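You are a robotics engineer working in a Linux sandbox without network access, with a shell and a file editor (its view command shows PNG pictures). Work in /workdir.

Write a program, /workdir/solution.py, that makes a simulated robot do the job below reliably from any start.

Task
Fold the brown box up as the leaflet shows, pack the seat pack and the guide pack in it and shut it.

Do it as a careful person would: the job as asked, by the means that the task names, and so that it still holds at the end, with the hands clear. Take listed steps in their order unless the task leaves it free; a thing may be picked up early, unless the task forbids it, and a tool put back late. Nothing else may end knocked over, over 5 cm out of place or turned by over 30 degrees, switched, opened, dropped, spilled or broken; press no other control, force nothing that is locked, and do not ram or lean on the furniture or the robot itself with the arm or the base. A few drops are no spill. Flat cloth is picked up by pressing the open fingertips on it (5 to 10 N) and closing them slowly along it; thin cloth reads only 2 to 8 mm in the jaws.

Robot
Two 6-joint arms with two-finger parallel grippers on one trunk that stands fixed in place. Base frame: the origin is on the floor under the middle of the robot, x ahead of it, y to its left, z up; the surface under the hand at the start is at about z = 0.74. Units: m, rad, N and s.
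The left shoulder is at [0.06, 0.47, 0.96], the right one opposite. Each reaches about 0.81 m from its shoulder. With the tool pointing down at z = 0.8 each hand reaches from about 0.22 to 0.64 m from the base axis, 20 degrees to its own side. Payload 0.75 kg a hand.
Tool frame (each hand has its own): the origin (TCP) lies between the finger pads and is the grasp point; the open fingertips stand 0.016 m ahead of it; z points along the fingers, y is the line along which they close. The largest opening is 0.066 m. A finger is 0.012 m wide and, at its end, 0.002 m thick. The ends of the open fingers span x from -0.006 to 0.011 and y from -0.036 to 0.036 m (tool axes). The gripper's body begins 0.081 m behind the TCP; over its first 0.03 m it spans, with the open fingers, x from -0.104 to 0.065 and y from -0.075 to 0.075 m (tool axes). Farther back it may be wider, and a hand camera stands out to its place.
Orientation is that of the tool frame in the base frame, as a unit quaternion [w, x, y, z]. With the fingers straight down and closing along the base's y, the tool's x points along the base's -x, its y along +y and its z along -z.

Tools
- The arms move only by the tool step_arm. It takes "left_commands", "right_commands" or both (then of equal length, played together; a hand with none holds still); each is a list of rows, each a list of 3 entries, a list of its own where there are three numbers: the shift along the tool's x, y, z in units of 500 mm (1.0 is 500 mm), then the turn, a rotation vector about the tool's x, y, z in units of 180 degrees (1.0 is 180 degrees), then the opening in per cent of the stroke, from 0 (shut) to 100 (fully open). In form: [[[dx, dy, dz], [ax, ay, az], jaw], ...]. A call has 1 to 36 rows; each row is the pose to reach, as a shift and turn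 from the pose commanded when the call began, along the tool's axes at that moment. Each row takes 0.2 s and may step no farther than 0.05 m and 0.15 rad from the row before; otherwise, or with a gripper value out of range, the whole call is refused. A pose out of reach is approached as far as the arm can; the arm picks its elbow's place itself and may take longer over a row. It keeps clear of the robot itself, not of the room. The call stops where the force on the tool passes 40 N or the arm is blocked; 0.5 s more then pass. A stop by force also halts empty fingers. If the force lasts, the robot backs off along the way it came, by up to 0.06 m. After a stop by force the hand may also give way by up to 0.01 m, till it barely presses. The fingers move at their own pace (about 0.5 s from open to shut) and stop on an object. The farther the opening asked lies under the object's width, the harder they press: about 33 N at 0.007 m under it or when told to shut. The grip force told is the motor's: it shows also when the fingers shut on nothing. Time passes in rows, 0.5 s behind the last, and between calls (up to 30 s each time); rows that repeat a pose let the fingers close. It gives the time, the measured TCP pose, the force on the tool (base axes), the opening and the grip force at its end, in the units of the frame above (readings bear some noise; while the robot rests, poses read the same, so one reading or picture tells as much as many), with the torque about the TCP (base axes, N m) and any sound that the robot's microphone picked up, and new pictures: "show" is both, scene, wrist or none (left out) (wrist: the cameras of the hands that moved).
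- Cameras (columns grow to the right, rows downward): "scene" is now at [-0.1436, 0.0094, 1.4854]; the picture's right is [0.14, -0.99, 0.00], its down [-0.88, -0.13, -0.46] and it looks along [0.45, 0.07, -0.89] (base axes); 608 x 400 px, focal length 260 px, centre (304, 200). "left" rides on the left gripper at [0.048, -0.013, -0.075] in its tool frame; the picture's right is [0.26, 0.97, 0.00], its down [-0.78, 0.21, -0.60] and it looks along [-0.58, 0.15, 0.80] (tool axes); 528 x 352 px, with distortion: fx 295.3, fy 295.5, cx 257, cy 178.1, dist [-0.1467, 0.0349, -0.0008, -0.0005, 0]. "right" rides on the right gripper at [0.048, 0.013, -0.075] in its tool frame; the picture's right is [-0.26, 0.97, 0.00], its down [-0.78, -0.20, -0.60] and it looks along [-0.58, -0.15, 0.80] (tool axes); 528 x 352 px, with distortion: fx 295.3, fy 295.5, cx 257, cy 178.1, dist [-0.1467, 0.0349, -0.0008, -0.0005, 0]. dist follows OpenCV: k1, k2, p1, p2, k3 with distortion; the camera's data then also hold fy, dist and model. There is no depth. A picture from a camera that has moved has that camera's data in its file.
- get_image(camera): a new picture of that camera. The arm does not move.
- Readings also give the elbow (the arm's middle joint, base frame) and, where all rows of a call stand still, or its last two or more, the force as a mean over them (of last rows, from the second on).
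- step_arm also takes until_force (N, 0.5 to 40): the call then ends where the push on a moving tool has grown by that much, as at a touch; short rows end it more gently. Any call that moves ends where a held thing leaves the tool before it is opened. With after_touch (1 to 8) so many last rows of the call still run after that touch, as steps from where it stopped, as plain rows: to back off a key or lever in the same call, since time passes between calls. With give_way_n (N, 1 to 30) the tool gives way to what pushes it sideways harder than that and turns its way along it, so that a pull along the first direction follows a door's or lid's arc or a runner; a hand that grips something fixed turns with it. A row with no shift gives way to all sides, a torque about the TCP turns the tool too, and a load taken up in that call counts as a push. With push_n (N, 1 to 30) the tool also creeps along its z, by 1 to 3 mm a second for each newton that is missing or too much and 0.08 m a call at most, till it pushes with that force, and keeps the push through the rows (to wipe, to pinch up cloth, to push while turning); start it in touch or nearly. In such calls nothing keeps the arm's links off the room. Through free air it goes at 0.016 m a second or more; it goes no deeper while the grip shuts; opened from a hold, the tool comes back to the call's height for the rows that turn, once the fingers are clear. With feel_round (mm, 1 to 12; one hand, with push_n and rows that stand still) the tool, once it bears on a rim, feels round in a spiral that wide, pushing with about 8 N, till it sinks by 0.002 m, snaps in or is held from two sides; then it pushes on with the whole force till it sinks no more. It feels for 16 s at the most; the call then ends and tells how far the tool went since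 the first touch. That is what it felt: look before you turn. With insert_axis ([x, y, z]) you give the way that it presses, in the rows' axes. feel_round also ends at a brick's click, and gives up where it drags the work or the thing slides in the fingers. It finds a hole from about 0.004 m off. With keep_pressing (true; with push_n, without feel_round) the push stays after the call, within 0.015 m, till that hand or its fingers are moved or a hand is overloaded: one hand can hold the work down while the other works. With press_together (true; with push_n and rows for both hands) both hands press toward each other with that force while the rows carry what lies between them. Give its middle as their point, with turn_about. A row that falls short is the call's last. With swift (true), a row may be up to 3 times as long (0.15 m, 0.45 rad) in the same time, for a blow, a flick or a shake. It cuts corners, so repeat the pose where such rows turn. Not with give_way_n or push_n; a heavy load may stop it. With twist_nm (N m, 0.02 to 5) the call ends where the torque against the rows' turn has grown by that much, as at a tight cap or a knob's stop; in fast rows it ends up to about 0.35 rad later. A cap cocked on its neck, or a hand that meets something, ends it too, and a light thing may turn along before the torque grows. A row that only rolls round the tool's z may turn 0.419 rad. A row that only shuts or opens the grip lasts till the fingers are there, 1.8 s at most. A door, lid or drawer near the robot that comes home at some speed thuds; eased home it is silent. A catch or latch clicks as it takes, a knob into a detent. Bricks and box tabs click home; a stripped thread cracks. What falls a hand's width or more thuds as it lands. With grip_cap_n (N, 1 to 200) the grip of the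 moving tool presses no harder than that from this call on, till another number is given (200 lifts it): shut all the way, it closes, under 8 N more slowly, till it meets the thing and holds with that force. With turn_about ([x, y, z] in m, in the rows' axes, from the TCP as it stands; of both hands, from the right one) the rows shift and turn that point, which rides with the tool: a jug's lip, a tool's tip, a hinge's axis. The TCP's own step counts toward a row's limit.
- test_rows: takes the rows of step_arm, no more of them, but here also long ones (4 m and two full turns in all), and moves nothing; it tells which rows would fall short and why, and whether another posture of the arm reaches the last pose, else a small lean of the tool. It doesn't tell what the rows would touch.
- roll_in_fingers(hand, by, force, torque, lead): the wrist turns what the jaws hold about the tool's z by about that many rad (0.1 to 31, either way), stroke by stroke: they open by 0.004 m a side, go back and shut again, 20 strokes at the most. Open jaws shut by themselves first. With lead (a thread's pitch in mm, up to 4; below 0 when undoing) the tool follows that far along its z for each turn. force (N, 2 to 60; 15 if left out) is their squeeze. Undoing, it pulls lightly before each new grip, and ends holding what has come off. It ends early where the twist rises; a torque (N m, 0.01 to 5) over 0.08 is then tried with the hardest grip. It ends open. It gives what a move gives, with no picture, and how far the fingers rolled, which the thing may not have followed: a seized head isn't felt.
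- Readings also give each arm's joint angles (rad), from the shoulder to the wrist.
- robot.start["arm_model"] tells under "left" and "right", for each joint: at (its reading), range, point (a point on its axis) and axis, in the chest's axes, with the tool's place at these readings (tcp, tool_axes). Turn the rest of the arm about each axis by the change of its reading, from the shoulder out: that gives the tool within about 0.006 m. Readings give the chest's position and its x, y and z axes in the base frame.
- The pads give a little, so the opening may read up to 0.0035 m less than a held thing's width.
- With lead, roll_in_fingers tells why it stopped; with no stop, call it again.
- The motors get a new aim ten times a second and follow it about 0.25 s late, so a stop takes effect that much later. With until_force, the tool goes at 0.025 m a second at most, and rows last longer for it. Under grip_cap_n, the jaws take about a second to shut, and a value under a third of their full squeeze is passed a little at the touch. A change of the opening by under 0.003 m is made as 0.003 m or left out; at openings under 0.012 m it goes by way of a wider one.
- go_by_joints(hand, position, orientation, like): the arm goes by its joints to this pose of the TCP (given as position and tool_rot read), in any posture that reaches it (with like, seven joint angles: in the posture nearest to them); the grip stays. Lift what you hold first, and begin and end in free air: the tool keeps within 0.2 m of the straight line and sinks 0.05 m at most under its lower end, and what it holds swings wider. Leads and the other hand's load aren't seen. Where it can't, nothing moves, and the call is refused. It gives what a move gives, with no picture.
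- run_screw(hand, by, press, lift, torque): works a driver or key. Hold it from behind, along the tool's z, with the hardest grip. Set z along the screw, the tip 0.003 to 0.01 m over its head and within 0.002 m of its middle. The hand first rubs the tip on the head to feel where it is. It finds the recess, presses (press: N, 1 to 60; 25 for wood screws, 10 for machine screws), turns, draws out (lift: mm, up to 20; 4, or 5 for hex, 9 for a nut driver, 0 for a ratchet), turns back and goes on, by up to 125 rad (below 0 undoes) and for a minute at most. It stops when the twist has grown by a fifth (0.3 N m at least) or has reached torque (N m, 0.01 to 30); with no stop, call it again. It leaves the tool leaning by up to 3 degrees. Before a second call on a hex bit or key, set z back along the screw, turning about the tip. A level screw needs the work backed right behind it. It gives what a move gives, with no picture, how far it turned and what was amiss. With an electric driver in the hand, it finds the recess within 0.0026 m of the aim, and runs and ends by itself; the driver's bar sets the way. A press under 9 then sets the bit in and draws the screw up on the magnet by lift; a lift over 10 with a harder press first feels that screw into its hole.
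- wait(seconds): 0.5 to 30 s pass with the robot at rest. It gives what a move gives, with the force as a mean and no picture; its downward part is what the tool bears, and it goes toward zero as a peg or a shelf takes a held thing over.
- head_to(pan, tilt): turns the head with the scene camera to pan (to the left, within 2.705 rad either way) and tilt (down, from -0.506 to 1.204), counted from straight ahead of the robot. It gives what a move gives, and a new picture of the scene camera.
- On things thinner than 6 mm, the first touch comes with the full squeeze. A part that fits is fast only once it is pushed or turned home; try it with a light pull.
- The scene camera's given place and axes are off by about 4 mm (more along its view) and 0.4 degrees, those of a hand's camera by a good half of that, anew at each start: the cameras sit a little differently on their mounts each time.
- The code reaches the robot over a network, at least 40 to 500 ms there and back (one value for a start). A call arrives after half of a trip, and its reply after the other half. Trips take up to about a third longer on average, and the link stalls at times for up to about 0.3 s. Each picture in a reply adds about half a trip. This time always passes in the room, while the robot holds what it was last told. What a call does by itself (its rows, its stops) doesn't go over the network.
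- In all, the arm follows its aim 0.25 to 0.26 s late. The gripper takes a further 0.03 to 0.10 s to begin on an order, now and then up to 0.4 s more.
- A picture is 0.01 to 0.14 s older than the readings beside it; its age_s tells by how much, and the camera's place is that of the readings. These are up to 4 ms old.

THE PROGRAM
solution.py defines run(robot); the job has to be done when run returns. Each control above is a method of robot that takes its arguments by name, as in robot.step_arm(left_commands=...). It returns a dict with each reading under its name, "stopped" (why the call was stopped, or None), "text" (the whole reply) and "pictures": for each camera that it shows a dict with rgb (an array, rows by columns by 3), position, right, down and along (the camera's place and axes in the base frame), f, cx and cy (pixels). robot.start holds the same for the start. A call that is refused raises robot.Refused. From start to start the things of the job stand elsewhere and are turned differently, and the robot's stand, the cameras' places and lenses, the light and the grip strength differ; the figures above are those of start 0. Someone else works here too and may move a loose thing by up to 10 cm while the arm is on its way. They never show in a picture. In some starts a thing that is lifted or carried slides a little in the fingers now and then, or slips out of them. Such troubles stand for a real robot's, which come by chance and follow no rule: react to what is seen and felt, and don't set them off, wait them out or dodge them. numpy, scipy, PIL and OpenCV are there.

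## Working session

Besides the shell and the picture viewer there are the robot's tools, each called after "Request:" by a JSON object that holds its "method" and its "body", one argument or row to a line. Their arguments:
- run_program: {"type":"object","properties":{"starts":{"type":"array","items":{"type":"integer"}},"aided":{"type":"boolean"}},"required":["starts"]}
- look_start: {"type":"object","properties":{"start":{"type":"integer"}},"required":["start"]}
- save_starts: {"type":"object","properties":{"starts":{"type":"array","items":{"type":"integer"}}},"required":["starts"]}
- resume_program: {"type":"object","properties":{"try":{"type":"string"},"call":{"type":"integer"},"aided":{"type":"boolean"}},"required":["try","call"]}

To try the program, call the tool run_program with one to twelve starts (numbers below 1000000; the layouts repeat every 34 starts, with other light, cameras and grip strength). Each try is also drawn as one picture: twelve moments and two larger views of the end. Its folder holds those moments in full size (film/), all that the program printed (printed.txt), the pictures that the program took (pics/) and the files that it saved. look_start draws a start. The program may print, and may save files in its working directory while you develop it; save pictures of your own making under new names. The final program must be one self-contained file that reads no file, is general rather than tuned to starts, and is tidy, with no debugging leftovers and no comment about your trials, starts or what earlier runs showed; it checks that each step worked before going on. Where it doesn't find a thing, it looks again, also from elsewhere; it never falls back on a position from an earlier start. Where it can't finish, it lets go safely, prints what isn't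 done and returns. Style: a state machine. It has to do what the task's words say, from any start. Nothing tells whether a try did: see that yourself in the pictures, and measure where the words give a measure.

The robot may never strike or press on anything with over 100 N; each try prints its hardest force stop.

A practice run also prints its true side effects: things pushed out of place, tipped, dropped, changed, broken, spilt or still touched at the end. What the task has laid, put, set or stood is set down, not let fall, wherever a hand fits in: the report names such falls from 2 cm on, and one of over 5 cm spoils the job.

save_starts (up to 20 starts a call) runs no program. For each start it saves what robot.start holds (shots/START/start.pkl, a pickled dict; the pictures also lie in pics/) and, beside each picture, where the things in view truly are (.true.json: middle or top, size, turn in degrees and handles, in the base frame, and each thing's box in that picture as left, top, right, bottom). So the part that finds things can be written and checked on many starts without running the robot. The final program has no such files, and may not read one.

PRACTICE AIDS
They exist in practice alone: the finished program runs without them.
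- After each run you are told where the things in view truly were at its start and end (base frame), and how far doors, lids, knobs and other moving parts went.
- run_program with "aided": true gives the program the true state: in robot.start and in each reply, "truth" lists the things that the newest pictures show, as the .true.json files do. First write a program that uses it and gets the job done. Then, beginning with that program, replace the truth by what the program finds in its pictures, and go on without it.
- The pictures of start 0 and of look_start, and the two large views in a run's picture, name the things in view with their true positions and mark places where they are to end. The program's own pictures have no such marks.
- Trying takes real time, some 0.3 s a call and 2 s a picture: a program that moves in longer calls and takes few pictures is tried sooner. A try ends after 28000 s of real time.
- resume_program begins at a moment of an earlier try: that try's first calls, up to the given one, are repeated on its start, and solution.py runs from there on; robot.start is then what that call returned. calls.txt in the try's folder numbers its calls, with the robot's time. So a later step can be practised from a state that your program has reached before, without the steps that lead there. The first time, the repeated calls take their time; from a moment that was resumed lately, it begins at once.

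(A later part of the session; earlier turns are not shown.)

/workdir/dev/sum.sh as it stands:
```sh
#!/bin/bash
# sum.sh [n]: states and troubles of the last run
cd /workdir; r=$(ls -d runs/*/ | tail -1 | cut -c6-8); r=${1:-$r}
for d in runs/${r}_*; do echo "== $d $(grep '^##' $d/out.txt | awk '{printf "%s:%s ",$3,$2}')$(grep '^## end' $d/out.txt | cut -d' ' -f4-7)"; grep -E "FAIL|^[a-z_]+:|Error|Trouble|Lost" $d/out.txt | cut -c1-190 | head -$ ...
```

Request:
{"method": "run_program", "body": {
  "starts": [1,3,4,5,6,7,8,9,11,13,14,15],
  "aided": true
}}

```text
start 1: the program ran to its end; ended at 1008 s after 393 calls; force stops 1, the hardest at 40 N; side effects: none; picture: runs/067_start1/film.png
truly, at the start (base frame, m): brown box middle [0.374, -0.203, 0.741], turned 160.0 degrees; seat pack middle [0.329, 0.154, 0.752], turned 145.0 degrees; brown box inside top [0.374, -0.205, 0.743], turned 160.0 degrees; guide pack middle [0.454, 0.147, 0.75], turned 72.0 degrees; brown box left back ear middle [0.44, -0.325, 0.741], turned to 0.0 degrees (shut 90.0, open 0.0); brown box left side middle [0.471, -0.238, 0.741], turned to 0.0 degrees (shut 90.0, open 0.0); brown box back wall middle [0.343, -0.291, 0.741], turned to -0.0 degrees (shut 90.0, open 0.0); brown box left lid wing middle [0.4, -0.408, 0.741], turned to 0.0 degrees (shut 90.0, open 0.0); brown box lid middle [0.314, -0.374, 0.741], turned to 0.0 degrees (shut 90.0, open 0.0); brown box left front ear middle [0.503, -0.148, 0.741], turned to -0.0 degrees (shut 90.0, open 0.0); brown box right front ear middle [0.309, -0.079, 0.741], turned to -0.0 degrees (shut 90.0, open 0.0); brown box right back ear middle [0.246, -0.256, 0.741], turned to 0.0 degrees (shut 90.0, open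 0.0); brown box front wall middle [0.406, -0.115, 0.741], turned to -0.0 degrees (shut 90.0, open 0.0); brown box inner wall middle [0.422, -0.069, 0.741], turned to 0.0 degrees (shut 90.0, open 0.0); brown box right side middle [0.277, -0.169, 0.741], turned to 0.0 degrees (shut 90.0, open 0.0); brown box wall top middle [0.414, -0.092, 0.741], turned to -0.0 degrees (shut 90.0, open 0.0)
truly, at the end (base frame, m): brown box inside top [0.373, 0.027, 0.743], turned -179.0 degrees; brown box wall top middle [0.373, 0.097, 0.785], turned to 86.6 degrees (shut 90.0, open 0.0); brown box front wall middle [0.373, 0.1, 0.763], turned to 89.3 degrees (shut 90.0, open 0.0); brown box back wall middle [0.374, -0.043, 0.763], turned to 90.6 degrees (shut 90.0, open 0.0); brown box inner wall middle [0.373, 0.093, 0.764], turned to 92.5 degrees (shut 90.0, open 0.0); brown box lid middle [0.373, 0.024, 0.781], turned to 92.3 degrees (shut 90.0, open 0.0); brown box right lid wing middle [0.296, 0.025, 0.765], turned to 87.5 degrees (shut 90.0, open 0.0); brown box right side middle [0.292, 0.028, 0.763], turned to 89.4 degrees (shut 90.0, open 0.0); brown box left side middle [0.455, 0.029, 0.763], turned to 89.4 degrees (shut 90.0, open 0.0); leaflet middle [0.69, -0.135, 0.873], turned -105.0 degrees
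truly, parts that move: brown box left back ear turns from 90 (shut) to 0 (open) degrees: 0 at the start, -23.6 to 146.5 on the way, 86.9 at the end; brown box left side turns from 90 (shut) to 0 (open) degrees: 0 at the start, 0 to 144.4 on the way, 89.4 at the end; brown box back wall turns from 90 (shut) to 0 (open) degrees: -0 at the start, -0.9 to 90.6 on the way, 90.6 at the end; brown box left lid wing turns from 90 (shut) to 0 (open) degrees: 0 at the start, -0.4 to 144.9 on the way, 87.5 at the end; brown box lid turns from 90 (shut) to 0 (open) degrees: 0 at the start, -2.7 to 92.4 on the way, 92.3 at the end; brown box left front ear turns from 90 (shut) to 0 (open) degrees: -0 at the start, -23.6 to 146 on the way, 89.5 at the end; brown box right front ear turns from 90 (shut) to 0 (open) degrees: -0 at the start, -14.6 to 145.9 on the way, 89.5 at the end; brown box right back ear turns from 90 (shut) to 0 (open) degrees: 0 at the start, -1.6 to 146.2 on the way, 86.9 at the end

start 3: the program ran to its end; ended at 1098 s after 381 calls; force stops 0; side effects: none; picture: runs/067_start3/film.png
truly, at the start (base frame, m): brown box middle [0.443, -0.014, 0.741], turned 176.0 degrees; seat pack middle [0.349, 0.262, 0.752], turned 51.0 degrees; brown box inside top [0.443, -0.016, 0.743], turned 176.0 degrees; guide pack middle [0.518, 0.208, 0.75], turned 54.0 degrees; brown box right back ear middle [0.334, -0.1, 0.741], turned to 0.0 degrees (shut 90.0, open 0.0); brown box right side middle [0.34, -0.007, 0.741], turned to 0.0 degrees (shut 90.0, open 0.0); brown box right front ear middle [0.347, 0.088, 0.741], turned to -0.0 degrees (shut 90.0, open 0.0); brown box right lid wing middle [0.337, -0.192, 0.741], turned to 0.0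 degrees (shut 90.0, open 0.0); brown box back wall middle [0.437, -0.107, 0.741], turned to -0.0 degrees (shut 90.0, open 0.0); brown box inner wall middle [0.453, 0.128, 0.741], turned to 0.0 degrees (shut 90.0, open 0.0); brown box wall top middle [0.451, 0.104, 0.741], turned to -0.0 degrees (shut 90.0, open 0.0); brown box front wall middle [0.449, 0.079, 0.741], turned to -0.0 degrees (shut 90.0, open 0.0); brown box lid middle [0.431, -0.195, 0.741], turned to 0.0 degrees (shut 90.0, open 0.0); brown box left back ear middle [0.539, -0.114, 0.741], turned to 0.0 degrees (shut 90.0, open 0.0); brown box left side middle [0.546, -0.021, 0.741], turned to 0.0 degrees (shut 90.0, open 0.0); brown box lid flap middle [0.425, -0.278, 0.741], turned to 0.0 degrees (shut 90.0, open 0.0)
truly, at the end (base frame, m): brown box inside top [0.373, 0.029, 0.743], turned 180.0 degrees; brown box wall top middle [0.373, 0.1, 0.785], turned to 89.8 degrees (shut 90.0, open 0.0); brown box front wall middle [0.373, 0.103, 0.763], turned to 89.3 degrees (shut 90.0, open 0.0); brown box back wall middle [0.373, -0.041, 0.763], turned to 89.4 degrees (shut 90.0, open 0.0); brown box inner wall middle [0.373, 0.096, 0.763], turned to 89.3 degrees (shut 90.0, open 0.0); brown box lid middle [0.373, 0.026, 0.782], turned to 93.0 degrees (shut 90.0, open 0.0); brown box right lid wing middle [0.295, 0.028, 0.765], turned to 87.5 degrees (shut 90.0, open 0.0); brown box right side middle [0.291, 0.031, 0.763], turned to 89.4 degrees (shut 90.0, open 0.0); brown box left side middle [0.454, 0.031, 0.763], turned to 89.4 degrees (shut 90.0, open 0.0); leaflet middle [0.736, -0.153, 0.873], turned -100.0 degrees
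truly, parts that move: brown box right back ear turns from 90 (shut) to 0 (open) degrees: 0 at the start, -10.5 to 145.8 on the way, 89.5 at the end; brown box right side turns from 90 (shut) to 0 (open) degrees: 0 at the start, 0 to 144.8 on the way, 89.4 at the end; brown box right front ear turns from 90 (shut) to 0 (open) degrees: -0 at the start, -24.7 to 146 on the way, 89.5 at the end; brown box right lid wing turns from 90 (shut) to 0 (open) degrees: 0 at the start, -0.3 to 145.4 on the way, 87.5 at the end; brown box back wall turns from 90 (shut) to 0 (open) degrees: -0 at the start, -0.9 to 90.6 on the way, 89.4 at the end; brown box inner wall turns from 90 (shut) to 0 (open) degrees: 0 at the start, 0 to 121.7 on the way, 89.3 at the end; brown box wall top turns from 90 (shut) to 0 (open) degrees: -0 at the start, -0.1 to 93.9 on the way, 89.8 at the end; brown box front wall turns from 90 (shut) to 0 (open) degrees: -0 at the start, -3.5 to 91.1 on the way, 89.3 at the end

start 4: the program ran to its end; ended at 1090 s after 400 calls; force stops 1, the hardest at 40 N; side effects: none; picture: runs/067_start4/film.png
truly, at the start (base frame, m): brown box middle [0.433, -0.099, 0.741], turned 179.0 degrees; seat pack middle [0.3, 0.23, 0.752], turned 161.0 degrees; brown box inside top [0.433, -0.101, 0.743], turned 179.0 degrees; guide pack middle [0.477, 0.254, 0.75], turned 167.0 degrees; brown box back wall middle [0.431, -0.193, 0.741], turned to -0.0 degrees (shut 90.0, open 0.0); brown box right side middle [0.33, -0.098, 0.741], turned to 0.0 degrees (shut 90.0, open 0.0); brown box right back ear middle [0.328, -0.19, 0.741], turned to 0.0 degrees (shut 90.0, open 0.0); brown box front wall middle [0.434, -0.006, 0.741], turned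 to -0.0 degrees (shut 90.0, open 0.0); brown box lid middle [0.43, -0.281, 0.741], turned to 0.0 degrees (shut 90.0, open 0.0); brown box left side middle [0.536, -0.101, 0.741], turned to 0.0 degrees (shut 90.0, open 0.0); brown box right lid wing middle [0.337, -0.282, 0.741], turned to 0.0 degrees (shut 90.0, open 0.0); brown box left back ear middle [0.534, -0.194, 0.741], turned to 0.0 degrees (shut 90.0, open 0.0); brown box right front ear middle [0.331, -0.003, 0.741], turned to -0.0 degrees (shut 90.0, open 0.0); brown box wall top middle [0.435, 0.019, 0.741], turned to -0.0 degrees (shut 90.0, open 0.0); brown box inner wall middle [0.435, 0.043, 0.741], turned to 0.0 degrees (shut 90.0, open 0.0); brown box left lid wing middle [0.523, -0.285, 0.741], turned to 0.0 degrees (shut 90.0, open 0.0)
truly, at the end (base frame, m): brown box inside top [0.378, 0.035, 0.743], turned 178.0 degrees; brown box wall top middle [0.381, 0.105, 0.785], turned to 87.6 degrees (shut 90.0, open 0.0); brown box back wall middle [0.376, -0.035, 0.763], turned to 89.2 degrees (shut 90.0, open 0.0); brown box front wall middle [0.381, 0.108, 0.763], turned to 89.3 degrees (shut 90.0, open 0.0); brown box inner wall middle [0.381, 0.101, 0.764], turned to 91.4 degrees (shut 90.0, open 0.0); brown box lid middle [0.378, 0.031, 0.782], turned to 93.3 degrees (shut 90.0, open 0.0); brown box right lid wing middle [0.301, 0.035, 0.765], turned to 87.5 degrees (shut 90.0, open 0.0); brown box right side middle [0.297, 0.039, 0.763], turned to 89.6 degrees (shut 90.0, open 0.0); brown box left side middle [0.46, 0.034, 0.763], turned to 89.6 degrees (shut 90.0, open 0.0)
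truly, parts that move: brown box back wall turns from 90 (shut) to 0 (open) degrees: -0 at the start, -0.9 to 91 on the way, 89.2 at the end; brown box right side turns from 90 (shut) to 0 (open) degrees: 0 at the start, 0 to 143.5 on the way, 89.6 at the end; brown box right back ear turns from 90 (shut) to 0 (open) degrees: 0 at the start, -21.1 to 146.5 on the way, 87.2 at the end; brown box front wall turns from 90 (shut) to 0 (open) degrees: -0 at the start, -4.3 to 90.7 on the way, 89.3 at the end; brown box lid turns from 90 (shut) to 0 (open) degrees: 0 at the start, -2.8 to 93.3 on the way, 93.3 at the end; brown box left side turns from 90 (shut) to 0 (open) degrees: 0 at the start, 0 to 144.8 on the way, 89.6 at the end; brown box right lid wing turns from 90 (shut) to 0 (open) degrees: 0 at the start, 0 to 145 on the way, 87.5 at the end; brown box left back ear turns from 90 (shut) to 0 (open) degrees: 0 at the start, -24.6 to 147.2 on the way, 87.7 at the end

start 5: the program ran to its end; ended at 1062 s after 415 calls; force stops 0; side effects: none; picture: runs/067_start5/film.png
truly, at the start (base frame, m): brown box middle [0.421, -0.208, 0.741], turned -165.0 degrees; seat pack middle [0.366, 0.179, 0.752], turned -103.0 degrees; brown box inside top [0.421, -0.21, 0.743], turned -165.0 degrees; guide pack middle [0.537, 0.2, 0.75], turned -17.0 degrees; brown box right side middle [0.321, -0.234, 0.741], turned to 0.0 degrees (shut 90.0, open 0.0); brown box back wall middle [0.445, -0.298, 0.741], turned to -0.0 degrees (shut 90.0, open 0.0); brown box front wall middle [0.397, -0.118, 0.741], turned to -0.0 degrees (shut 90.0, open 0.0); brown box right back ear middle [0.345, -0.324, 0.741], turned to 0.0 degrees (shut 90.0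, open 0.0); brown box left side middle [0.521, -0.182, 0.741], turned to 0.0 degrees (shut 90.0, open 0.0); brown box wall top middle [0.391, -0.094, 0.741], turned to -0.0 degrees (shut 90.0, open 0.0); brown box right front ear middle [0.297, -0.142, 0.741], turned to -0.0 degrees (shut 90.0, open 0.0); brown box left back ear middle [0.544, -0.271, 0.741], turned to 0.0 degrees (shut 90.0, open 0.0); brown box inner wall middle [0.385, -0.07, 0.741], turned to 0.0 degrees (shut 90.0, open 0.0); brown box left front ear middle [0.496, -0.09, 0.741], turned to -0.0 degrees (shut 90.0, open 0.0); brown box lid middle [0.467, -0.383, 0.741], turned to 0.0 degrees (shut 90.0, open 0.0); brown box right lid wing middle [0.377, -0.409, 0.741], turned to 0.0 degrees (shut 90.0, open 0.0)
truly, at the end (base frame, m): brown box inside top [0.37, 0.025, 0.743], turned 180.0 degrees; brown box wall top middle [0.371, 0.095, 0.785], turned to 86.2 degrees (shut 90.0, open 0.0); brown box front wall middle [0.371, 0.098, 0.763], turned to 89.3 degrees (shut 90.0, open 0.0); brown box back wall middle [0.37, -0.045, 0.763], turned to 89.5 degrees (shut 90.0, open 0.0); brown box inner wall middle [0.371, 0.091, 0.764], turned to 92.8 degrees (shut 90.0, open 0.0); brown box lid middle [0.37, 0.021, 0.782], turned to 92.8 degrees (shut 90.0, open 0.0); brown box right side middle [0.289, 0.027, 0.763], turned to 89.6 degrees (shut 90.0, open 0.0); brown box left side middle [0.452, 0.026, 0.763], turned to 89.6 degrees (shut 90.0, open 0.0); leaflet middle [0.747, -0.167, 0.873], turned -90.0 degrees
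truly, parts that move: brown box right side turns from 90 (shut) to 0 (open) degrees: 0 at the start, 0 to 143.2 on the way, 89.6 at the end; brown box back wall turns from 90 (shut) to 0 (open) degrees: -0 at the start, -0.9 to 90.8 on the way, 89.5 at the end; brown box front wall turns from 90 (shut) to 0 (open) degrees: -0 at the start, -6 to 90.9 on the way, 89.3 at the end; brown box right back ear turns from 90 (shut) to 0 (open) degrees: 0 at the start, -20.4 to 147.2 on the way, 89.5 at the end; brown box left side turns from 90 (shut) to 0 (open) degrees: 0 at the start, 0 to 141.9 on the way, 89.6 at the end; brown box wall top turns from 90 (shut) to 0 (open) degrees: -0 at the start, -0.1 to 90.9 on the way, 86.2 at the end; brown box right front ear turns from 90 (shut) to 0 (open) degrees: -0 at the start, -20.5 to 146.5 on the way, 89.5 at the end; brown box left back ear turns from 90 (shut) to 0 (open) degrees: 0 at the start, -16.9 to 146.7 on the way, 86.9 at the end

start 6: the program ran to its end; ended at 1118 s after 398 calls; force stops 1, the hardest at 40 N; side effects: none; picture: runs/067_start6/film.png
truly, at the start (base frame, m): brown box middle [0.425, -0.033, 0.741], turned -150.0 degrees; seat pack middle [0.401, 0.2, 0.752], turned -104.0 degrees; brown box inside top [0.426, -0.034, 0.743], turned -150.0 degrees; guide pack middle [0.525, 0.198, 0.75], turned -83.0 degrees; brown box right side middle [0.336, -0.085, 0.741], turned to 0.0 degrees (shut 90.0, open 0.0); brown box right back ear middle [0.383, -0.165, 0.741], turned to 0.0 degrees (shut 90.0, open 0.0); brown box right front ear middle [0.288, -0.003, 0.741], turned to -0.0 degrees (shut 90.0, open 0.0); brown box back wall middle [0.473, -0.113, 0.741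], turned to -0.0 degrees (shut 90.0, open 0.0); brown box front wall middle [0.378, 0.048, 0.741], turned to -0.0 degrees (shut 90.0, open 0.0); brown box wall top middle [0.366, 0.069, 0.741], turned to -0.0 degrees (shut 90.0, open 0.0); brown box right lid wing middle [0.438, -0.239, 0.741], turned to 0.0 degrees (shut 90.0, open 0.0); brown box inner wall middle [0.353, 0.09, 0.741], turned to 0.0 degrees (shut 90.0, open 0.0); brown box lid middle [0.517, -0.189, 0.741], turned to 0.0 degrees (shut 90.0, open 0.0); brown box left side middle [0.514, 0.019, 0.741], turned to 0.0 degrees (shut 90.0, open 0.0); brown box left front ear middle [0.466, 0.102, 0.741], turned to -0.0 degrees (shut 90.0, open 0.0); brown box left back ear middle [0.561, -0.061, 0.741], turned to 0.0 degrees (shut 90.0, open 0.0)
truly, at the end (base frame, m): brown box inside top [0.368, 0.026, 0.743], turned 180.0 degrees; brown box wall top middle [0.369, 0.096, 0.785], turned to 88.0 degrees (shut 90.0, open 0.0); brown box front wall middle [0.369, 0.099, 0.763], turned to 89.3 degrees (shut 90.0, open 0.0); brown box back wall middle [0.368, -0.044, 0.763], turned to 90.5 degrees (shut 90.0, open 0.0); brown box inner wall middle [0.369, 0.092, 0.764], turned to 91.0 degrees (shut 90.0, open 0.0); brown box lid middle [0.368, 0.023, 0.781], turned to 92.3 degrees (shut 90.0, open 0.0); brown box right lid wing middle [0.291, 0.025, 0.765], turned to 87.5 degrees (shut 90.0, open 0.0); brown box right side middle [0.287, 0.028, 0.763], turned to 89.5 degrees (shut 90.0, open 0.0); brown box left side middle [0.45, 0.027, 0.763], turned to 89.5 degrees (shut 90.0, open 0.0)
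truly, parts that move: brown box right side turns from 90 (shut) to 0 (open) degrees: 0 at the start, 0 to 142.3 on the way, 89.5 at the end; brown box right back ear turns from 90 (shut) to 0 (open) degrees: 0 at the start, -18 to 147 on the way, 90 at the end; brown box right front ear turns from 90 (shut) to 0 (open) degrees: -0 at the start, -18.1 to 146.2 on the way, 89.5 at the end; brown box back wall turns from 90 (shut) to 0 (open) degrees: -0 at the start, -0.9 to 90.6 on the way, 90.5 at the end; brown box front wall turns from 90 (shut) to 0 (open) degrees: -0 at the start, -3 to 90.7 on the way, 89.3 at the end; brown box wall top turns from 90 (shut) to 0 (open) degrees: -0 at the start, -0.1 to 92.1 on the way, 88 at the end; brown box right lid wing turns from 90 (shut) to 0 (open) degrees: 0 at the start, 0 to 144.9 on the way, 87.5 at the end; brown box inner wall turns from 90 (shut) to 0 (open) degrees: 0 at the start, 0 to 122.8 on the way, 91 at the end

start 7: the program ran to its end; ended at 998 s after 396 calls; force stops 0; side effects: none; picture: runs/067_start7/film.png
truly, at the start (base frame, m): brown box middle [0.513, -0.122, 0.741], turned -169.0 degrees; seat pack middle [0.326, 0.078, 0.752], turned -121.0 degrees; brown box inside top [0.514, -0.124, 0.743], turned -169.0 degrees; guide pack middle [0.504, 0.136, 0.75], turned 63.0 degrees; brown box right side middle [0.412, -0.142, 0.741], turned to 0.0 degrees (shut 90.0, open 0.0); brown box right front ear middle [0.394, -0.048, 0.741], turned to -0.0 degrees (shut 90.0, open 0.0); brown box right back ear middle [0.429, -0.233, 0.741], turned to 0.0 degrees (shut 90.0, open 0.0); brown box front wall middle [0.496, -0.031, 0.741], turned to -0.0 degrees (shut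 90.0, open 0.0); brown box wall top middle [0.491, -0.006, 0.741], turned to -0.0 degrees (shut 90.0, open 0.0); brown box inner wall middle [0.487, 0.018, 0.741], turned to 0.0 degrees (shut 90.0, open 0.0); brown box back wall middle [0.531, -0.214, 0.741], turned to -0.0 degrees (shut 90.0, open 0.0); brown box right lid wing middle [0.456, -0.321, 0.741], turned to 0.0 degrees (shut 90.0, open 0.0); brown box lid middle [0.547, -0.301, 0.741], turned to 0.0 degrees (shut 90.0, open 0.0); brown box left side middle [0.615, -0.103, 0.741], turned to 0.0 degrees (shut 90.0, open 0.0); brown box left front ear middle [0.597, -0.01, 0.741], turned to -0.0 degrees (shut 90.0, open 0.0); brown box left back ear middle [0.632, -0.194, 0.741], turned to 0.0 degrees (shut 90.0, open 0.0)
truly, at the end (base frame, m): brown box inside top [0.371, 0.028, 0.743], turned -180.0 degrees; brown box wall top middle [0.37, 0.098, 0.785], turned to 89.7 degrees (shut 90.0, open 0.0); brown box front wall middle [0.37, 0.101, 0.763], turned to 89.3 degrees (shut 90.0, open 0.0); brown box back wall middle [0.371, -0.042, 0.763], turned to 90.5 degrees (shut 90.0, open 0.0); brown box inner wall middle [0.37, 0.094, 0.763], turned to 89.4 degrees (shut 90.0, open 0.0); brown box lid middle [0.371, 0.025, 0.781], turned to 92.3 degrees (shut 90.0, open 0.0); brown box right side middle [0.289, 0.029, 0.763], turned to 89.5 degrees (shut 90.0, open 0.0); brown box left side middle [0.452, 0.03, 0.763], turned to 89.5 degrees (shut 90.0, open 0.0)
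truly, parts that move: brown box right side turns from 90 (shut) to 0 (open) degrees: 0 at the start, 0 to 143 on the way, 89.5 at the end; brown box right front ear turns from 90 (shut) to 0 (open) degrees: -0 at the start, -19.9 to 146 on the way, 89.5 at the end; brown box right back ear turns from 90 (shut) to 0 (open) degrees: 0 at the start, -7.9 to 146.5 on the way, 89.9 at the end; brown box front wall turns from 90 (shut) to 0 (open) degrees: -0 at the start, -4.1 to 90.7 on the way, 89.3 at the end; brown box wall top turns from 90 (shut) to 0 (open) degrees: -0 at the start, -0.1 to 93.7 on the way, 89.7 at the end; brown box inner wall turns from 90 (shut) to 0 (open) degrees: 0 at the start, 0 to 122.4 on the way, 89.4 at the end; brown box back wall turns from 90 (shut) to 0 (open) degrees: -0 at the start, -1.2 to 90.7 on the way, 90.5 at the end; brown box right lid wing turns from 90 (shut) to 0 (open) degrees: 0 at the start, -0.9 to 144.9 on the way, 87.5 at the end

start 8: the program ran to its end; ended at 1003 s after 404 calls; force stops 0; side effects: none; picture: runs/067_start8/film.png
truly, at the start (base frame, m): brown box middle [0.382, -0.108, 0.741], turned -166.0 degrees; seat pack middle [0.336, 0.194, 0.752], turned 141.0 degrees; brown box inside top [0.383, -0.11, 0.743], turned -166.0 degrees; guide pack middle [0.473, 0.167, 0.75], turned 153.0 degrees; brown box inner wall middle [0.348, 0.031, 0.741], turned to 0.0 degrees (shut 90.0, open 0.0); brown box wall top middle [0.354, 0.007, 0.741], turned to -0.0 degrees (shut 90.0, open 0.0); brown box front wall middle [0.36, -0.017, 0.741], turned to -0.0 degrees (shut 90.0, open 0.0); brown box left front ear middle [0.459, 0.009, 0.741], turned to -0.0 degrees (shut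 90.0, open 0.0); brown box right front ear middle [0.259, -0.04, 0.741], turned to -0.0 degrees (shut 90.0, open 0.0); brown box right side middle [0.282, -0.132, 0.741], turned to 0.0 degrees (shut 90.0, open 0.0); brown box right back ear middle [0.304, -0.222, 0.741], turned to 0.0 degrees (shut 90.0, open 0.0); brown box back wall middle [0.404, -0.198, 0.741], turned to -0.0 degrees (shut 90.0, open 0.0); brown box left side middle [0.482, -0.083, 0.741], turned to 0.0 degrees (shut 90.0, open 0.0); brown box right lid wing middle [0.335, -0.309, 0.741], turned to 0.0 degrees (shut 90.0, open 0.0); brown box lid middle [0.425, -0.284, 0.741], turned to 0.0 degrees (shut 90.0, open 0.0); brown box left back ear middle [0.504, -0.173, 0.741], turned to 0.0 degrees (shut 90.0, open 0.0)
truly, at the end (base frame, m): brown box inside top [0.368, 0.027, 0.743], turned 179.0 degrees; brown box wall top middle [0.368, 0.097, 0.784], turned to 90.8 degrees (shut 90.0, open 0.0); brown box front wall middle [0.368, 0.1, 0.763], turned to 89.3 degrees (shut 90.0, open 0.0); brown box back wall middle [0.367, -0.043, 0.763], turned to 90.5 degrees (shut 90.0, open 0.0); brown box inner wall middle [0.368, 0.093, 0.763], turned to 88.2 degrees (shut 90.0, open 0.0); brown box lid middle [0.368, 0.024, 0.781], turned to 92.3 degrees (shut 90.0, open 0.0); brown box right side middle [0.286, 0.029, 0.763], turned to 89.4 degrees (shut 90.0, open 0.0); brown box right lid wing middle [0.29, 0.027, 0.765], turned to 87.5 degrees (shut 90.0, open 0.0); brown box left side middle [0.449, 0.028, 0.763], turned to 89.5 degrees (shut 90.0, open 0.0); leaflet middle [0.726, -0.2, 0.873], turned -85.0 degrees
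truly, parts that move: brown box inner wall turns from 90 (shut) to 0 (open) degrees: 0 at the start, 0 to 122 on the way, 88.2 at the end; brown box wall top turns from 90 (shut) to 0 (open) degrees: -0 at the start, -0 to 94.7 on the way, 90.8 at the end; brown box front wall turns from 90 (shut) to 0 (open) degrees: -0 at the start, -3.9 to 90.6 on the way, 89.3 at the end; brown box left front ear turns from 90 (shut) to 0 (open) degrees: -0 at the start, -26 to 146 on the way, 89.5 at the end; brown box right front ear turns from 90 (shut) to 0 (open) degrees: -0 at the start, -14.9 to 146.3 on the way, 89.5 at the end; brown box right side turns from 90 (shut) to 0 (open) degrees: 0 at the start, 0 to 141.5 on the way, 89.4 at the end; brown box right back ear turns from 90 (shut) to 0 (open) degrees: 0 at the start, -14.9 to 146.3 on the way, 90.3 at the end; brown box back wall turns from 90 (shut) to 0 (open) degrees: -0 at the start, -1 to 90.6 on the way, 90.5 at the end

start 9: the program ran to its end; ended at 1026 s after 392 calls; force stops 0; side effects: none; picture: runs/067_start9/film.png
truly, at the start (base frame, m): brown box middle [0.434, -0.109, 0.741], turned 152.0 degrees; seat pack middle [0.33, 0.197, 0.752], turned 105.0 degrees; brown box inside top [0.434, -0.11, 0.743], turned 152.0 degrees; guide pack middle [0.417, 0.146, 0.75], turned 106.0 degrees; brown box right side middle [0.343, -0.061, 0.741], turned to 0.0 degrees (shut 90.0, open 0.0); brown box right back ear middle [0.3, -0.143, 0.741], turned to 0.0 degrees (shut 90.0, open 0.0); brown box back wall middle [0.391, -0.192, 0.741], turned to -0.0 degrees (shut 90.0, open 0.0); brown box right front ear middle [0.387, 0.023, 0.741], turned to -0.0 degrees (shut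 90.0, open 0.0); brown box front wall middle [0.478, -0.026, 0.741], turned to -0.0 degrees (shut 90.0, open 0.0); brown box right lid wing middle [0.267, -0.229, 0.741], turned to 0.0 degrees (shut 90.0, open 0.0); brown box wall top middle [0.489, -0.004, 0.741], turned to -0.0 degrees (shut 90.0, open 0.0); brown box lid middle [0.351, -0.27, 0.741], turned to 0.0 degrees (shut 90.0, open 0.0); brown box left side middle [0.526, -0.156, 0.741], turned to 0.0 degrees (shut 90.0, open 0.0); brown box inner wall middle [0.5, 0.018, 0.741], turned to 0.0 degrees (shut 90.0, open 0.0); brown box left back ear middle [0.483, -0.238, 0.741], turned to 0.0 degrees (shut 90.0, open 0.0); brown box left front ear middle [0.57, -0.072, 0.741], turned to -0.0 degrees (shut 90.0, open 0.0)
truly, at the end (base frame, m): brown box inside top [0.37, 0.032, 0.743], turned -179.0 degrees; brown box wall top middle [0.369, 0.103, 0.785], turned to 89.4 degrees (shut 90.0, open 0.0); brown box front wall middle [0.369, 0.106, 0.763], turned to 89.3 degrees (shut 90.0, open 0.0); brown box back wall middle [0.371, -0.037, 0.763], turned to 90.2 degrees (shut 90.0, open 0.0); brown box inner wall middle [0.369, 0.099, 0.763], turned to 89.7 degrees (shut 90.0, open 0.0); brown box lid middle [0.37, 0.029, 0.781], turned to 92.6 degrees (shut 90.0, open 0.0); brown box right side middle [0.288, 0.033, 0.763], turned to 89.4 degrees (shut 90.0, open 0.0); brown box left side middle [0.452, 0.035, 0.763], turned to 89.4 degrees (shut 90.0, open 0.0); leaflet middle [0.711, -0.221, 0.873], turned -86.0 degrees
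truly, parts that move: brown box right side turns from 90 (shut) to 0 (open) degrees: 0 at the start, 0 to 144.1 on the way, 89.4 at the end; brown box right back ear turns from 90 (shut) to 0 (open) degrees: 0 at the start, -22.8 to 145.5 on the way, 89.9 at the end; brown box back wall turns from 90 (shut) to 0 (open) degrees: -0 at the start, -0.9 to 90.6 on the way, 90.2 at the end; brown box right front ear turns from 90 (shut) to 0 (open) degrees: -0 at the start, -22.9 to 146.2 on the way, 89.5 at the end; brown box front wall turns from 90 (shut) to 0 (open) degrees: -0 at the start, -4.5 to 90.6 on the way, 89.3 at the end; brown box right lid wing turns from 90 (shut) to 0 (open) degrees: 0 at the start, -0.6 to 144.3 on the way, 87.5 at the end; brown box wall top turns from 90 (shut) to 0 (open) degrees: -0 at the start, -0.1 to 93.6 on the way, 89.4 at the end; brown box lid turns from 90 (shut) to 0 (open) degrees: 0 at the start, -2.1 to 92.7 on the way, 92.6 at the end

start 11: the program ran to its end; ended at 1002 s after 413 calls; force stops 0; side effects: none; picture: runs/067_start11/film.png
truly, at the start (base frame, m): brown box middle [0.423, -0.222, 0.741], turned 166.0 degrees; seat pack middle [0.357, 0.148, 0.752], turned -60.0 degrees; brown box inside top [0.423, -0.224, 0.743], turned 166.0 degrees; guide pack middle [0.535, 0.14, 0.75], turned 176.0 degrees; brown box right side middle [0.323, -0.197, 0.741], turned to 0.0 degrees (shut 90.0, open 0.0); brown box right front ear middle [0.346, -0.105, 0.741], turned to -0.0 degrees (shut 90.0, open 0.0); brown box inner wall middle [0.458, -0.083, 0.741], turned to 0.0 degrees (shut 90.0, open 0.0); brown box front wall middle [0.446, -0.131, 0.741], turned to -0.0 degrees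 (shut 90.0, open 0.0); brown box right back ear middle [0.301, -0.287, 0.741], turned to 0.0 degrees (shut 90.0, open 0.0); brown box wall top middle [0.452, -0.107, 0.741], turned to -0.0 degrees (shut 90.0, open 0.0); brown box back wall middle [0.401, -0.313, 0.741], turned to -0.0 degrees (shut 90.0, open 0.0); brown box left side middle [0.524, -0.247, 0.741], turned to 0.0 degrees (shut 90.0, open 0.0); brown box right lid wing middle [0.289, -0.378, 0.741], turned to 0.0 degrees (shut 90.0, open 0.0); brown box left front ear middle [0.546, -0.154, 0.741], turned to -0.0 degrees (shut 90.0, open 0.0); brown box lid middle [0.38, -0.398, 0.741], turned to 0.0 degrees (shut 90.0, open 0.0); brown box left back ear middle [0.501, -0.337, 0.741], turned to 0.0 degrees (shut 90.0, open 0.0)
truly, at the end (base frame, m): brown box inside top [0.372, 0.028, 0.743], turned -179.0 degrees; brown box wall top middle [0.371, 0.099, 0.785], turned to 88.3 degrees (shut 90.0, open 0.0); brown box front wall middle [0.371, 0.102, 0.763], turned to 89.3 degrees (shut 90.0, open 0.0); brown box back wall middle [0.373, -0.041, 0.763], turned to 90.3 degrees (shut 90.0, open 0.0); brown box inner wall middle [0.371, 0.095, 0.764], turned to 90.7 degrees (shut 90.0, open 0.0); brown box lid middle [0.372, 0.025, 0.781], turned to 92.5 degrees (shut 90.0, open 0.0); brown box right lid wing middle [0.294, 0.026, 0.765], turned to 87.5 degrees (shut 90.0, open 0.0); brown box right side middle [0.29, 0.029, 0.763], turned to 89.5 degrees (shut 90.0, open 0.0); brown box left side middle [0.454, 0.031, 0.763], turned to 89.5 degrees (shut 90.0, open 0.0)
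truly, parts that move: brown box right side turns from 90 (shut) to 0 (open) degrees: 0 at the start, 0 to 144.6 on the way, 89.5 at the end; brown box right front ear turns from 90 (shut) to 0 (open) degrees: -0 at the start, -24.1 to 145.8 on the way, 89.5 at the end; brown box inner wall turns from 90 (shut) to 0 (open) degrees: 0 at the start, 0 to 121.7 on the way, 90.7 at the end; brown box front wall turns from 90 (shut) to 0 (open) degrees: -0 at the start, -3.6 to 90.7 on the way, 89.3 at the end; brown box right back ear turns from 90 (shut) to 0 (open) degrees: 0 at the start, -24.1 to 146.4 on the way, 89.8 at the end; brown box wall top turns from 90 (shut) to 0 (open) degrees: -0 at the start, -0.1 to 92.3 on the way, 88.3 at the end; brown box back wall turns from 90 (shut) to 0 (open) degrees: -0 at the start, -0.9 to 90.6 on the way, 90.3 at the end; brown box left side turns from 90 (shut) to 0 (open) degrees: 0 at the start, 0 to 142 on the way, 89.5 at the end

start 13: the program ran to its end; ended at 1082 s after 404 calls; force stops 1, the hardest at 40 N; side effects: none; picture: runs/067_start13/film.png
truly, at the start (base frame, m): brown box middle [0.391, -0.258, 0.741], turned -176.0 degrees; seat pack middle [0.336, 0.17, 0.752], turned -169.0 degrees; brown box inside top [0.392, -0.26, 0.743], turned -176.0 degrees; guide pack middle [0.488, 0.155, 0.75], turned 20.0 degrees; brown box left side middle [0.494, -0.25, 0.741], turned to 0.0 degrees (shut 90.0, open 0.0); brown box left back ear middle [0.501, -0.343, 0.741], turned to 0.0 degrees (shut 90.0, open 0.0); brown box back wall middle [0.399, -0.351, 0.741], turned to -0.0 degrees (shut 90.0, open 0.0); leaflet middle [0.675, -0.272, 0.873], turned -88.0 degrees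; brown box left front ear middle [0.487, -0.155, 0.741], turned to -0.0 degrees (shut 90.0, open 0.0); brown box front wall middle [0.384, -0.165, 0.741], turned to -0.0 degrees (shut 90.0, open 0.0); brown box wall top middle [0.383, -0.14, 0.741], turned to -0.0 degrees (shut 90.0, open 0.0); brown box left lid wing middle [0.498, -0.434, 0.741], turned to 0.0 degrees (shut 90.0, open 0.0); brown box right side middle [0.289, -0.266, 0.741], turned to 0.0 degrees (shut 90.0, open 0.0); brown box lid middle [0.405, -0.439, 0.741], turned to 0.0 degrees (shut 90.0, open 0.0); brown box inner wall middle [0.381, -0.116, 0.741], turned to 0.0 degrees (shut 90.0, open 0.0); brown box right back ear middle [0.296, -0.358, 0.741], turned to 0.0 degrees (shut 90.0, open 0.0)
truly, at the end (base frame, m): brown box inside top [0.377, 0.027, 0.743], turned 180.0 degrees; brown box wall top middle [0.377, 0.097, 0.785], turned to 86.8 degrees (shut 90.0, open 0.0); brown box front wall middle [0.377, 0.1, 0.763], turned to 89.3 degrees (shut 90.0, open 0.0); brown box back wall middle [0.376, -0.043, 0.763], turned to 89.4 degrees (shut 90.0, open 0.0); brown box inner wall middle [0.377, 0.093, 0.764], turned to 92.2 degrees (shut 90.0, open 0.0); leaflet middle [0.675, -0.272, 0.873], turned -88.0 degrees; brown box lid middle [0.377, 0.023, 0.782], turned to 93.0 degrees (shut 90.0, open 0.0); brown box right side middle [0.295, 0.029, 0.763], turned to 89.5 degrees (shut 90.0, open 0.0); brown box left side middle [0.458, 0.028, 0.763], turned to 89.5 degrees (shut 90.0, open 0.0)
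truly, parts that move: brown box left side turns from 90 (shut) to 0 (open) degrees: 0 at the start, 0 to 142.9 on the way, 89.5 at the end; brown box left back ear turns from 90 (shut) to 0 (open) degrees: 0 at the start, -19.7 to 146.4 on the way, 89.5 at the end; brown box back wall turns from 90 (shut) to 0 (open) degrees: -0 at the start, -0.9 to 90.7 on the way, 89.4 at the end; brown box left front ear turns from 90 (shut) to 0 (open) degrees: -0 at the start, -19.7 to 145.6 on the way, 89.5 at the end; brown box front wall turns from 90 (shut) to 0 (open) degrees: -0 at the start, -4.5 to 90.9 on the way, 89.3 at the end; brown box wall top turns from 90 (shut) to 0 (open) degrees: -0 at the start, -0.1 to 91.3 on the way, 86.8 at the end; brown box left lid wing turns from 90 (shut) to 0 (open) degrees: 0 at the start, 0 to 145 on the way, 87.5 at the end; brown box right side turns from 90 (shut) to 0 (open) degrees: 0 at the start, 0 to 140.8 on the way, 89.5 at the end

start 14: the program ran to its end; ended at 142 s after 104 calls; force stops 0; side effects: none; picture: runs/067_start14/film.png
truly, at the start (base frame, m): brown box middle [0.477, -0.164, 0.741], turned 174.0 degrees; seat pack middle [0.439, 0.145, 0.752], turned 33.0 degrees; brown box inside top [0.476, -0.165, 0.743], turned 174.0 degrees; guide pack middle [0.571, 0.128, 0.75], turned -121.0 degrees; brown box right back ear middle [0.365, -0.245, 0.741], turned to 0.0 degrees (shut 90.0, open 0.0); brown box back wall middle [0.467, -0.256, 0.741], turned to -0.0 degrees (shut 90.0, open 0.0); brown box right lid wing middle [0.365, -0.337, 0.741], turned to 0.0 degrees (shut 90.0, open 0.0); brown box lid middle [0.458, -0.344, 0.741], turned to 0.0 degrees (shut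 90.0, open 0.0); brown box right side middle [0.374, -0.153, 0.741], turned to 0.0 degrees (shut 90.0, open 0.0); brown box lid flap middle [0.449, -0.427, 0.741], turned to 0.0 degrees (shut 90.0, open 0.0); brown box left back ear middle [0.569, -0.266, 0.741], turned to 0.0 degrees (shut 90.0, open 0.0); brown box left lid wing middle [0.55, -0.356, 0.741], turned to 0.0 degrees (shut 90.0, open 0.0); brown box left side middle [0.579, -0.174, 0.741], turned to 0.0 degrees (shut 90.0, open 0.0); brown box right front ear middle [0.384, -0.058, 0.741], turned to -0.0 degrees (shut 90.0, open 0.0); brown box front wall middle [0.486, -0.071, 0.741], turned to -0.0 degrees (shut 90.0, open 0.0); brown box wall top middle [0.489, -0.046, 0.741], turned to -0.0 degrees (shut 90.0, open 0.0)
truly, at the end (base frame, m): brown box middle [0.477, -0.164, 0.741], turned 174.0 degrees; seat pack middle [0.448, 0.25, 0.752], turned 90.0 degrees; brown box inside top [0.476, -0.165, 0.743], turned 174.0 degrees; guide pack middle [0.624, 0.088, 0.75], turned -120.0 degrees; brown box right lid wing middle [0.365, -0.337, 0.741], turned to 0.0 degrees (shut 90.0, open 0.0); brown box lid flap middle [0.449, -0.427, 0.741], turned to 0.0 degrees (shut 90.0, open 0.0); brown box lid middle [0.458, -0.344, 0.741], turned to 0.0 degrees (shut 90.0, open 0.0); brown box right back ear middle [0.365, -0.245, 0.741], turned to 0.0 degrees (shut 90.0, open 0.0); brown box back wall middle [0.467, -0.256, 0.741], turned to -0.0 degrees (shut 90.0, open 0.0); brown box left lid wing middle [0.55, -0.356, 0.741], turned to 0.0 degrees (shut 90.0, open 0.0); brown box right side middle [0.374, -0.153, 0.741], turned to 0.0 degrees (shut 90.0, open 0.0); brown box left back ear middle [0.569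, -0.266, 0.741], turned to 0.0 degrees (shut 90.0, open 0.0)
truly, parts that move: brown box right back ear turns from 90 (shut) to 0 (open) degrees: 0 at the start, 0 to 0 on the way, 0 at the end; brown box back wall turns from 90 (shut) to 0 (open) degrees: -0 at the start, -0 to -0 on the way, -0 at the end; brown box right lid wing turns from 90 (shut) to 0 (open) degrees: 0 at the start, 0 to 0 on the way, 0 at the end; brown box lid turns from 90 (shut) to 0 (open) degrees: 0 at the start, 0 to 0 on the way, 0 at the end; brown box right side turns from 90 (shut) to 0 (open) degrees: 0 at the start, 0 to 0 on the way, 0 at the end; brown box lid flap turns from 90 (shut) to 0 (open) degrees: 0 at the start, 0 to 0 on the way, 0 at the end; brown box left back ear turns from 90 (shut) to 0 (open) degrees: 0 at the start, 0 to 0 on the way, 0 at the end; brown box left lid wing turns from 90 (shut) to 0 (open) degrees: 0 at the start, 0 to 0 on the way, 0 at the end

start 15: the program ran to its end; ended at 1047 s after 384 calls; force stops 0; side effects: none; picture: runs/067_start15/film.png
truly, at the start (base frame, m): brown box middle [0.431, -0.014, 0.741], turned 155.0 degrees; seat pack middle [0.397, 0.213, 0.752], turned 49.0 degrees; brown box inside top [0.43, -0.015, 0.743], turned 155.0 degrees; guide pack middle [0.492, 0.206, 0.75], turned -36.0 degrees; brown box back wall middle [0.391, -0.098, 0.741], turned to -0.0 degrees (shut 90.0, open 0.0); brown box right back ear middle [0.298, -0.054, 0.741], turned to 0.0 degrees (shut 90.0, open 0.0); brown box lid middle [0.353, -0.178, 0.741], turned to 0.0 degrees (shut 90.0, open 0.0); brown box right lid wing middle [0.268, -0.14, 0.741], turned to 0.0 degrees (shut 90.0, open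 0.0); brown box right side middle [0.337, 0.03, 0.741], turned to 0.0 degrees (shut 90.0, open 0.0); brown box left back ear middle [0.484, -0.141, 0.741], turned to 0.0 degrees (shut 90.0, open 0.0); brown box lid flap middle [0.317, -0.253, 0.741], turned to 0.0 degrees (shut 90.0, open 0.0); brown box left lid wing middle [0.436, -0.22, 0.741], turned to 0.0 degrees (shut 90.0, open 0.0); brown box left side middle [0.524, -0.058, 0.741], turned to 0.0 degrees (shut 90.0, open 0.0); brown box front wall middle [0.47, 0.071, 0.741], turned to -0.0 degrees (shut 90.0, open 0.0); brown box right front ear middle [0.378, 0.116, 0.741], turned to -0.0 degrees (shut 90.0, open 0.0); brown box wall top middle [0.481, 0.093, 0.741], turned to -0.0 degrees (shut 90.0, open 0.0)
truly, at the end (base frame, m): brown box inside top [0.376, 0.022, 0.743], turned -180.0 degrees; brown box wall top middle [0.376, 0.092, 0.785], turned to 87.0 degrees (shut 90.0, open 0.0); brown box back wall middle [0.377, -0.049, 0.763], turned to 89.1 degrees (shut 90.0, open 0.0); brown box front wall middle [0.376, 0.095, 0.763], turned to 89.3 degrees (shut 90.0, open 0.0); brown box inner wall middle [0.376, 0.088, 0.764], turned to 92.1 degrees (shut 90.0, open 0.0); brown box lid middle [0.376, 0.018, 0.781], turned to 93.6 degrees (shut 90.0, open 0.0); brown box right side middle [0.295, 0.023, 0.763], turned to 89.5 degrees (shut 90.0, open 0.0); brown box left side middle [0.458, 0.024, 0.763], turned to 89.5 degrees (shut 90.0, open 0.0)
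truly, parts that move: brown box back wall turns from 90 (shut) to 0 (open) degrees: -0 at the start, -0.9 to 90.6 on the way, 89.1 at the end; brown box right back ear turns from 90 (shut) to 0 (open) degrees: 0 at the start, -9.6 to 146.5 on the way, 89.5 at the end; brown box lid turns from 90 (shut) to 0 (open) degrees: 0 at the start, -2.3 to 93.6 on the way, 93.6 at the end; brown box right lid wing turns from 90 (shut) to 0 (open) degrees: 0 at the start, -0.6 to 143.6 on the way, 87.5 at the end; brown box right side turns from 90 (shut) to 0 (open) degrees: 0 at the start, 0 to 144.4 on the way, 89.5 at the end; brown box left back ear turns from 90 (shut) to 0 (open) degrees: 0 at the start, -19.6 to 145.9 on the way, 89.5 at the end; brown box lid flap turns from 90 (shut) to 0 (open) degrees: 0 at the start, -14.5 to 133.4 on the way, 86.4 at the end; brown box left lid wing turns from 90 (shut) to 0 (open) degrees: 0 at the start, -0.2 to 144.4 on the way, 87.5 at the end
```

```bash
cd /workdir; dev/sum.sh
```

```text
== runs/067_start1 look:0 calibrate:5 clear_table:49 turn_blank:74 raise_sides:74 fold_ears:150 crease_front:201 crease_inner:224 roll_front:236 latch_front:246 seat_front:268 crease_back:276 fold_lid:288 pack:333 shut:363 393:end t 1007 real 1341
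 v 363 pack guide sl FAIL 0.43/44 s1 moved[0 0 0] err[-2.2 -4.9 0.0]  |  
== runs/067_start11 look:0 calibrate:5 clear_table:49 turn_blank:74 raise_sides:74 fold_ears:150 crease_front:200 crease_inner:223 roll_front:235 latch_front:245 seat_front:269 crease_back:276 fold_lid:288 pack:333 recover:357 look:364 pack:367 shut:382 413:end t 1001 real 1309
pack: stopped in row 8 (left hand): the held thing left the tool; the commanded pose is now the measured one
== runs/067_start13 look:0 calibrate:5 clear_table:49 turn_blank:74 raise_sides:74 fold_ears:161 crease_front:212 crease_inner:235 roll_front:247 latch_front:257 seat_front:279 crease_back:286 fold_lid:298 pack:343 shut:373 404:end t 1081 real 1405
 v 373 pack guide sl FAIL 0.37/35 s4 moved[0 0 0] err[-3.3 -2.8 -0.2]  |  
== runs/067_start14 look:0 calibrate:5 clear_table:49 recover:65 look:72 clear_table:75 recover:77 look:82 clear_table:84 recover:86 look:91 clear_table:93 recover:95 look:100 clear_table:102 104:end t 141 real 268
 v 65 grip.approach guide sl FAIL 0.00/83 s0 moved[0 0 0] err[-54.7 44.0 -1.4]  |  
clear_table: the guide pack is not where it was
clear_table: the left hand cannot reach [0.61 0.1  0.81]
clear_table: the left hand cannot reach [0.61 0.1  0.81]
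clear_table: the left hand cannot reach [0.61 0.1  0.81]
clear_table: the left hand cannot reach [0.61 0.1  0.81]
== runs/067_start15 look:0 calibrate:5 clear_table:49 turn_blank:63 raise_sides:63 fold_ears:142 crease_front:193 crease_inner:216 roll_front:228 latch_front:238 seat_front:260 crease_back:267 fold_lid:279 pack:324 shut:354 384:end t 1045 real 1382
== runs/067_start3 look:0 calibrate:5 clear_table:49 turn_blank:63 raise_sides:63 fold_ears:139 crease_front:190 crease_inner:213 roll_front:225 latch_front:235 seat_front:257 crease_back:264 fold_lid:276 pack:321 shut:351 381:end t 1096 real 1492
== runs/067_start4 look:0 calibrate:5 clear_table:49 turn_blank:52 raise_sides:52 fold_ears:128 crease_front:179 crease_inner:202 roll_front:214 latch_front:225 seat_front:247 crease_back:254 fold_lid:266 pack:311 shut:341 recover:361 look:370 shut:372 400:end t 1089 real 1381
shut: stopped in row 11 (right hand): the force on the tool passed its limit at 40 N (the readings are from after the stop); the commanded pose is now the measured one
== runs/067_start5 look:0 calibrate:5 clear_table:49 recover:66 look:73 clear_table:75 recover:76 look:81 clear_table:84 turn_blank:87 raise_sides:87 fold_ears:173 crease_front:223 crease_inner:246 roll_front:258 latch_front:269 seat_front:291 crease_back:298 fold_lid:310 pack:355 shut:385 415:end t 1061 real 1418
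clear_table: the left hand reads a width of 0.0 mm
 v 76 clear_table seat  s FAIL 0.09/54 s1 moved[0 0 0] err[-10.4 -74.1 1.7]  |  
clear_table: the seat pack is not where it was
== runs/067_start6 look:0 calibrate:5 clear_table:49 turn_blank:74 raise_sides:74 fold_ears:154 crease_front:204 crease_inner:230 roll_front:242 latch_front:252 seat_front:274 crease_back:281 fold_lid:293 pack:338 shut:368 398:end t 1116 real 1460
== runs/067_start7 look:0 calibrate:5 clear_table:49 turn_blank:74 raise_sides:74 fold_ears:150 crease_front:201 crease_inner:224 roll_front:236 latch_front:246 seat_front:272 crease_back:279 fold_lid:291 pack:336 shut:366 396:end t 997 real 1334
== runs/067_start8 look:0 calibrate:5 clear_table:49 turn_blank:74 raise_sides:74 fold_ears:160 crease_front:211 crease_inner:234 roll_front:246 latch_front:256 seat_front:280 crease_back:287 fold_lid:299 pack:344 shut:374 404:end t 1003 real 1349
== runs/067_start9 look:0 calibrate:5 clear_table:49 turn_blank:74 raise_sides:74 fold_ears:150 crease_front:201 crease_inner:224 roll_front:236 latch_front:246 seat_front:268 crease_back:275 fold_lid:287 pack:332 shut:362 392:end t 1025 real 1394
```

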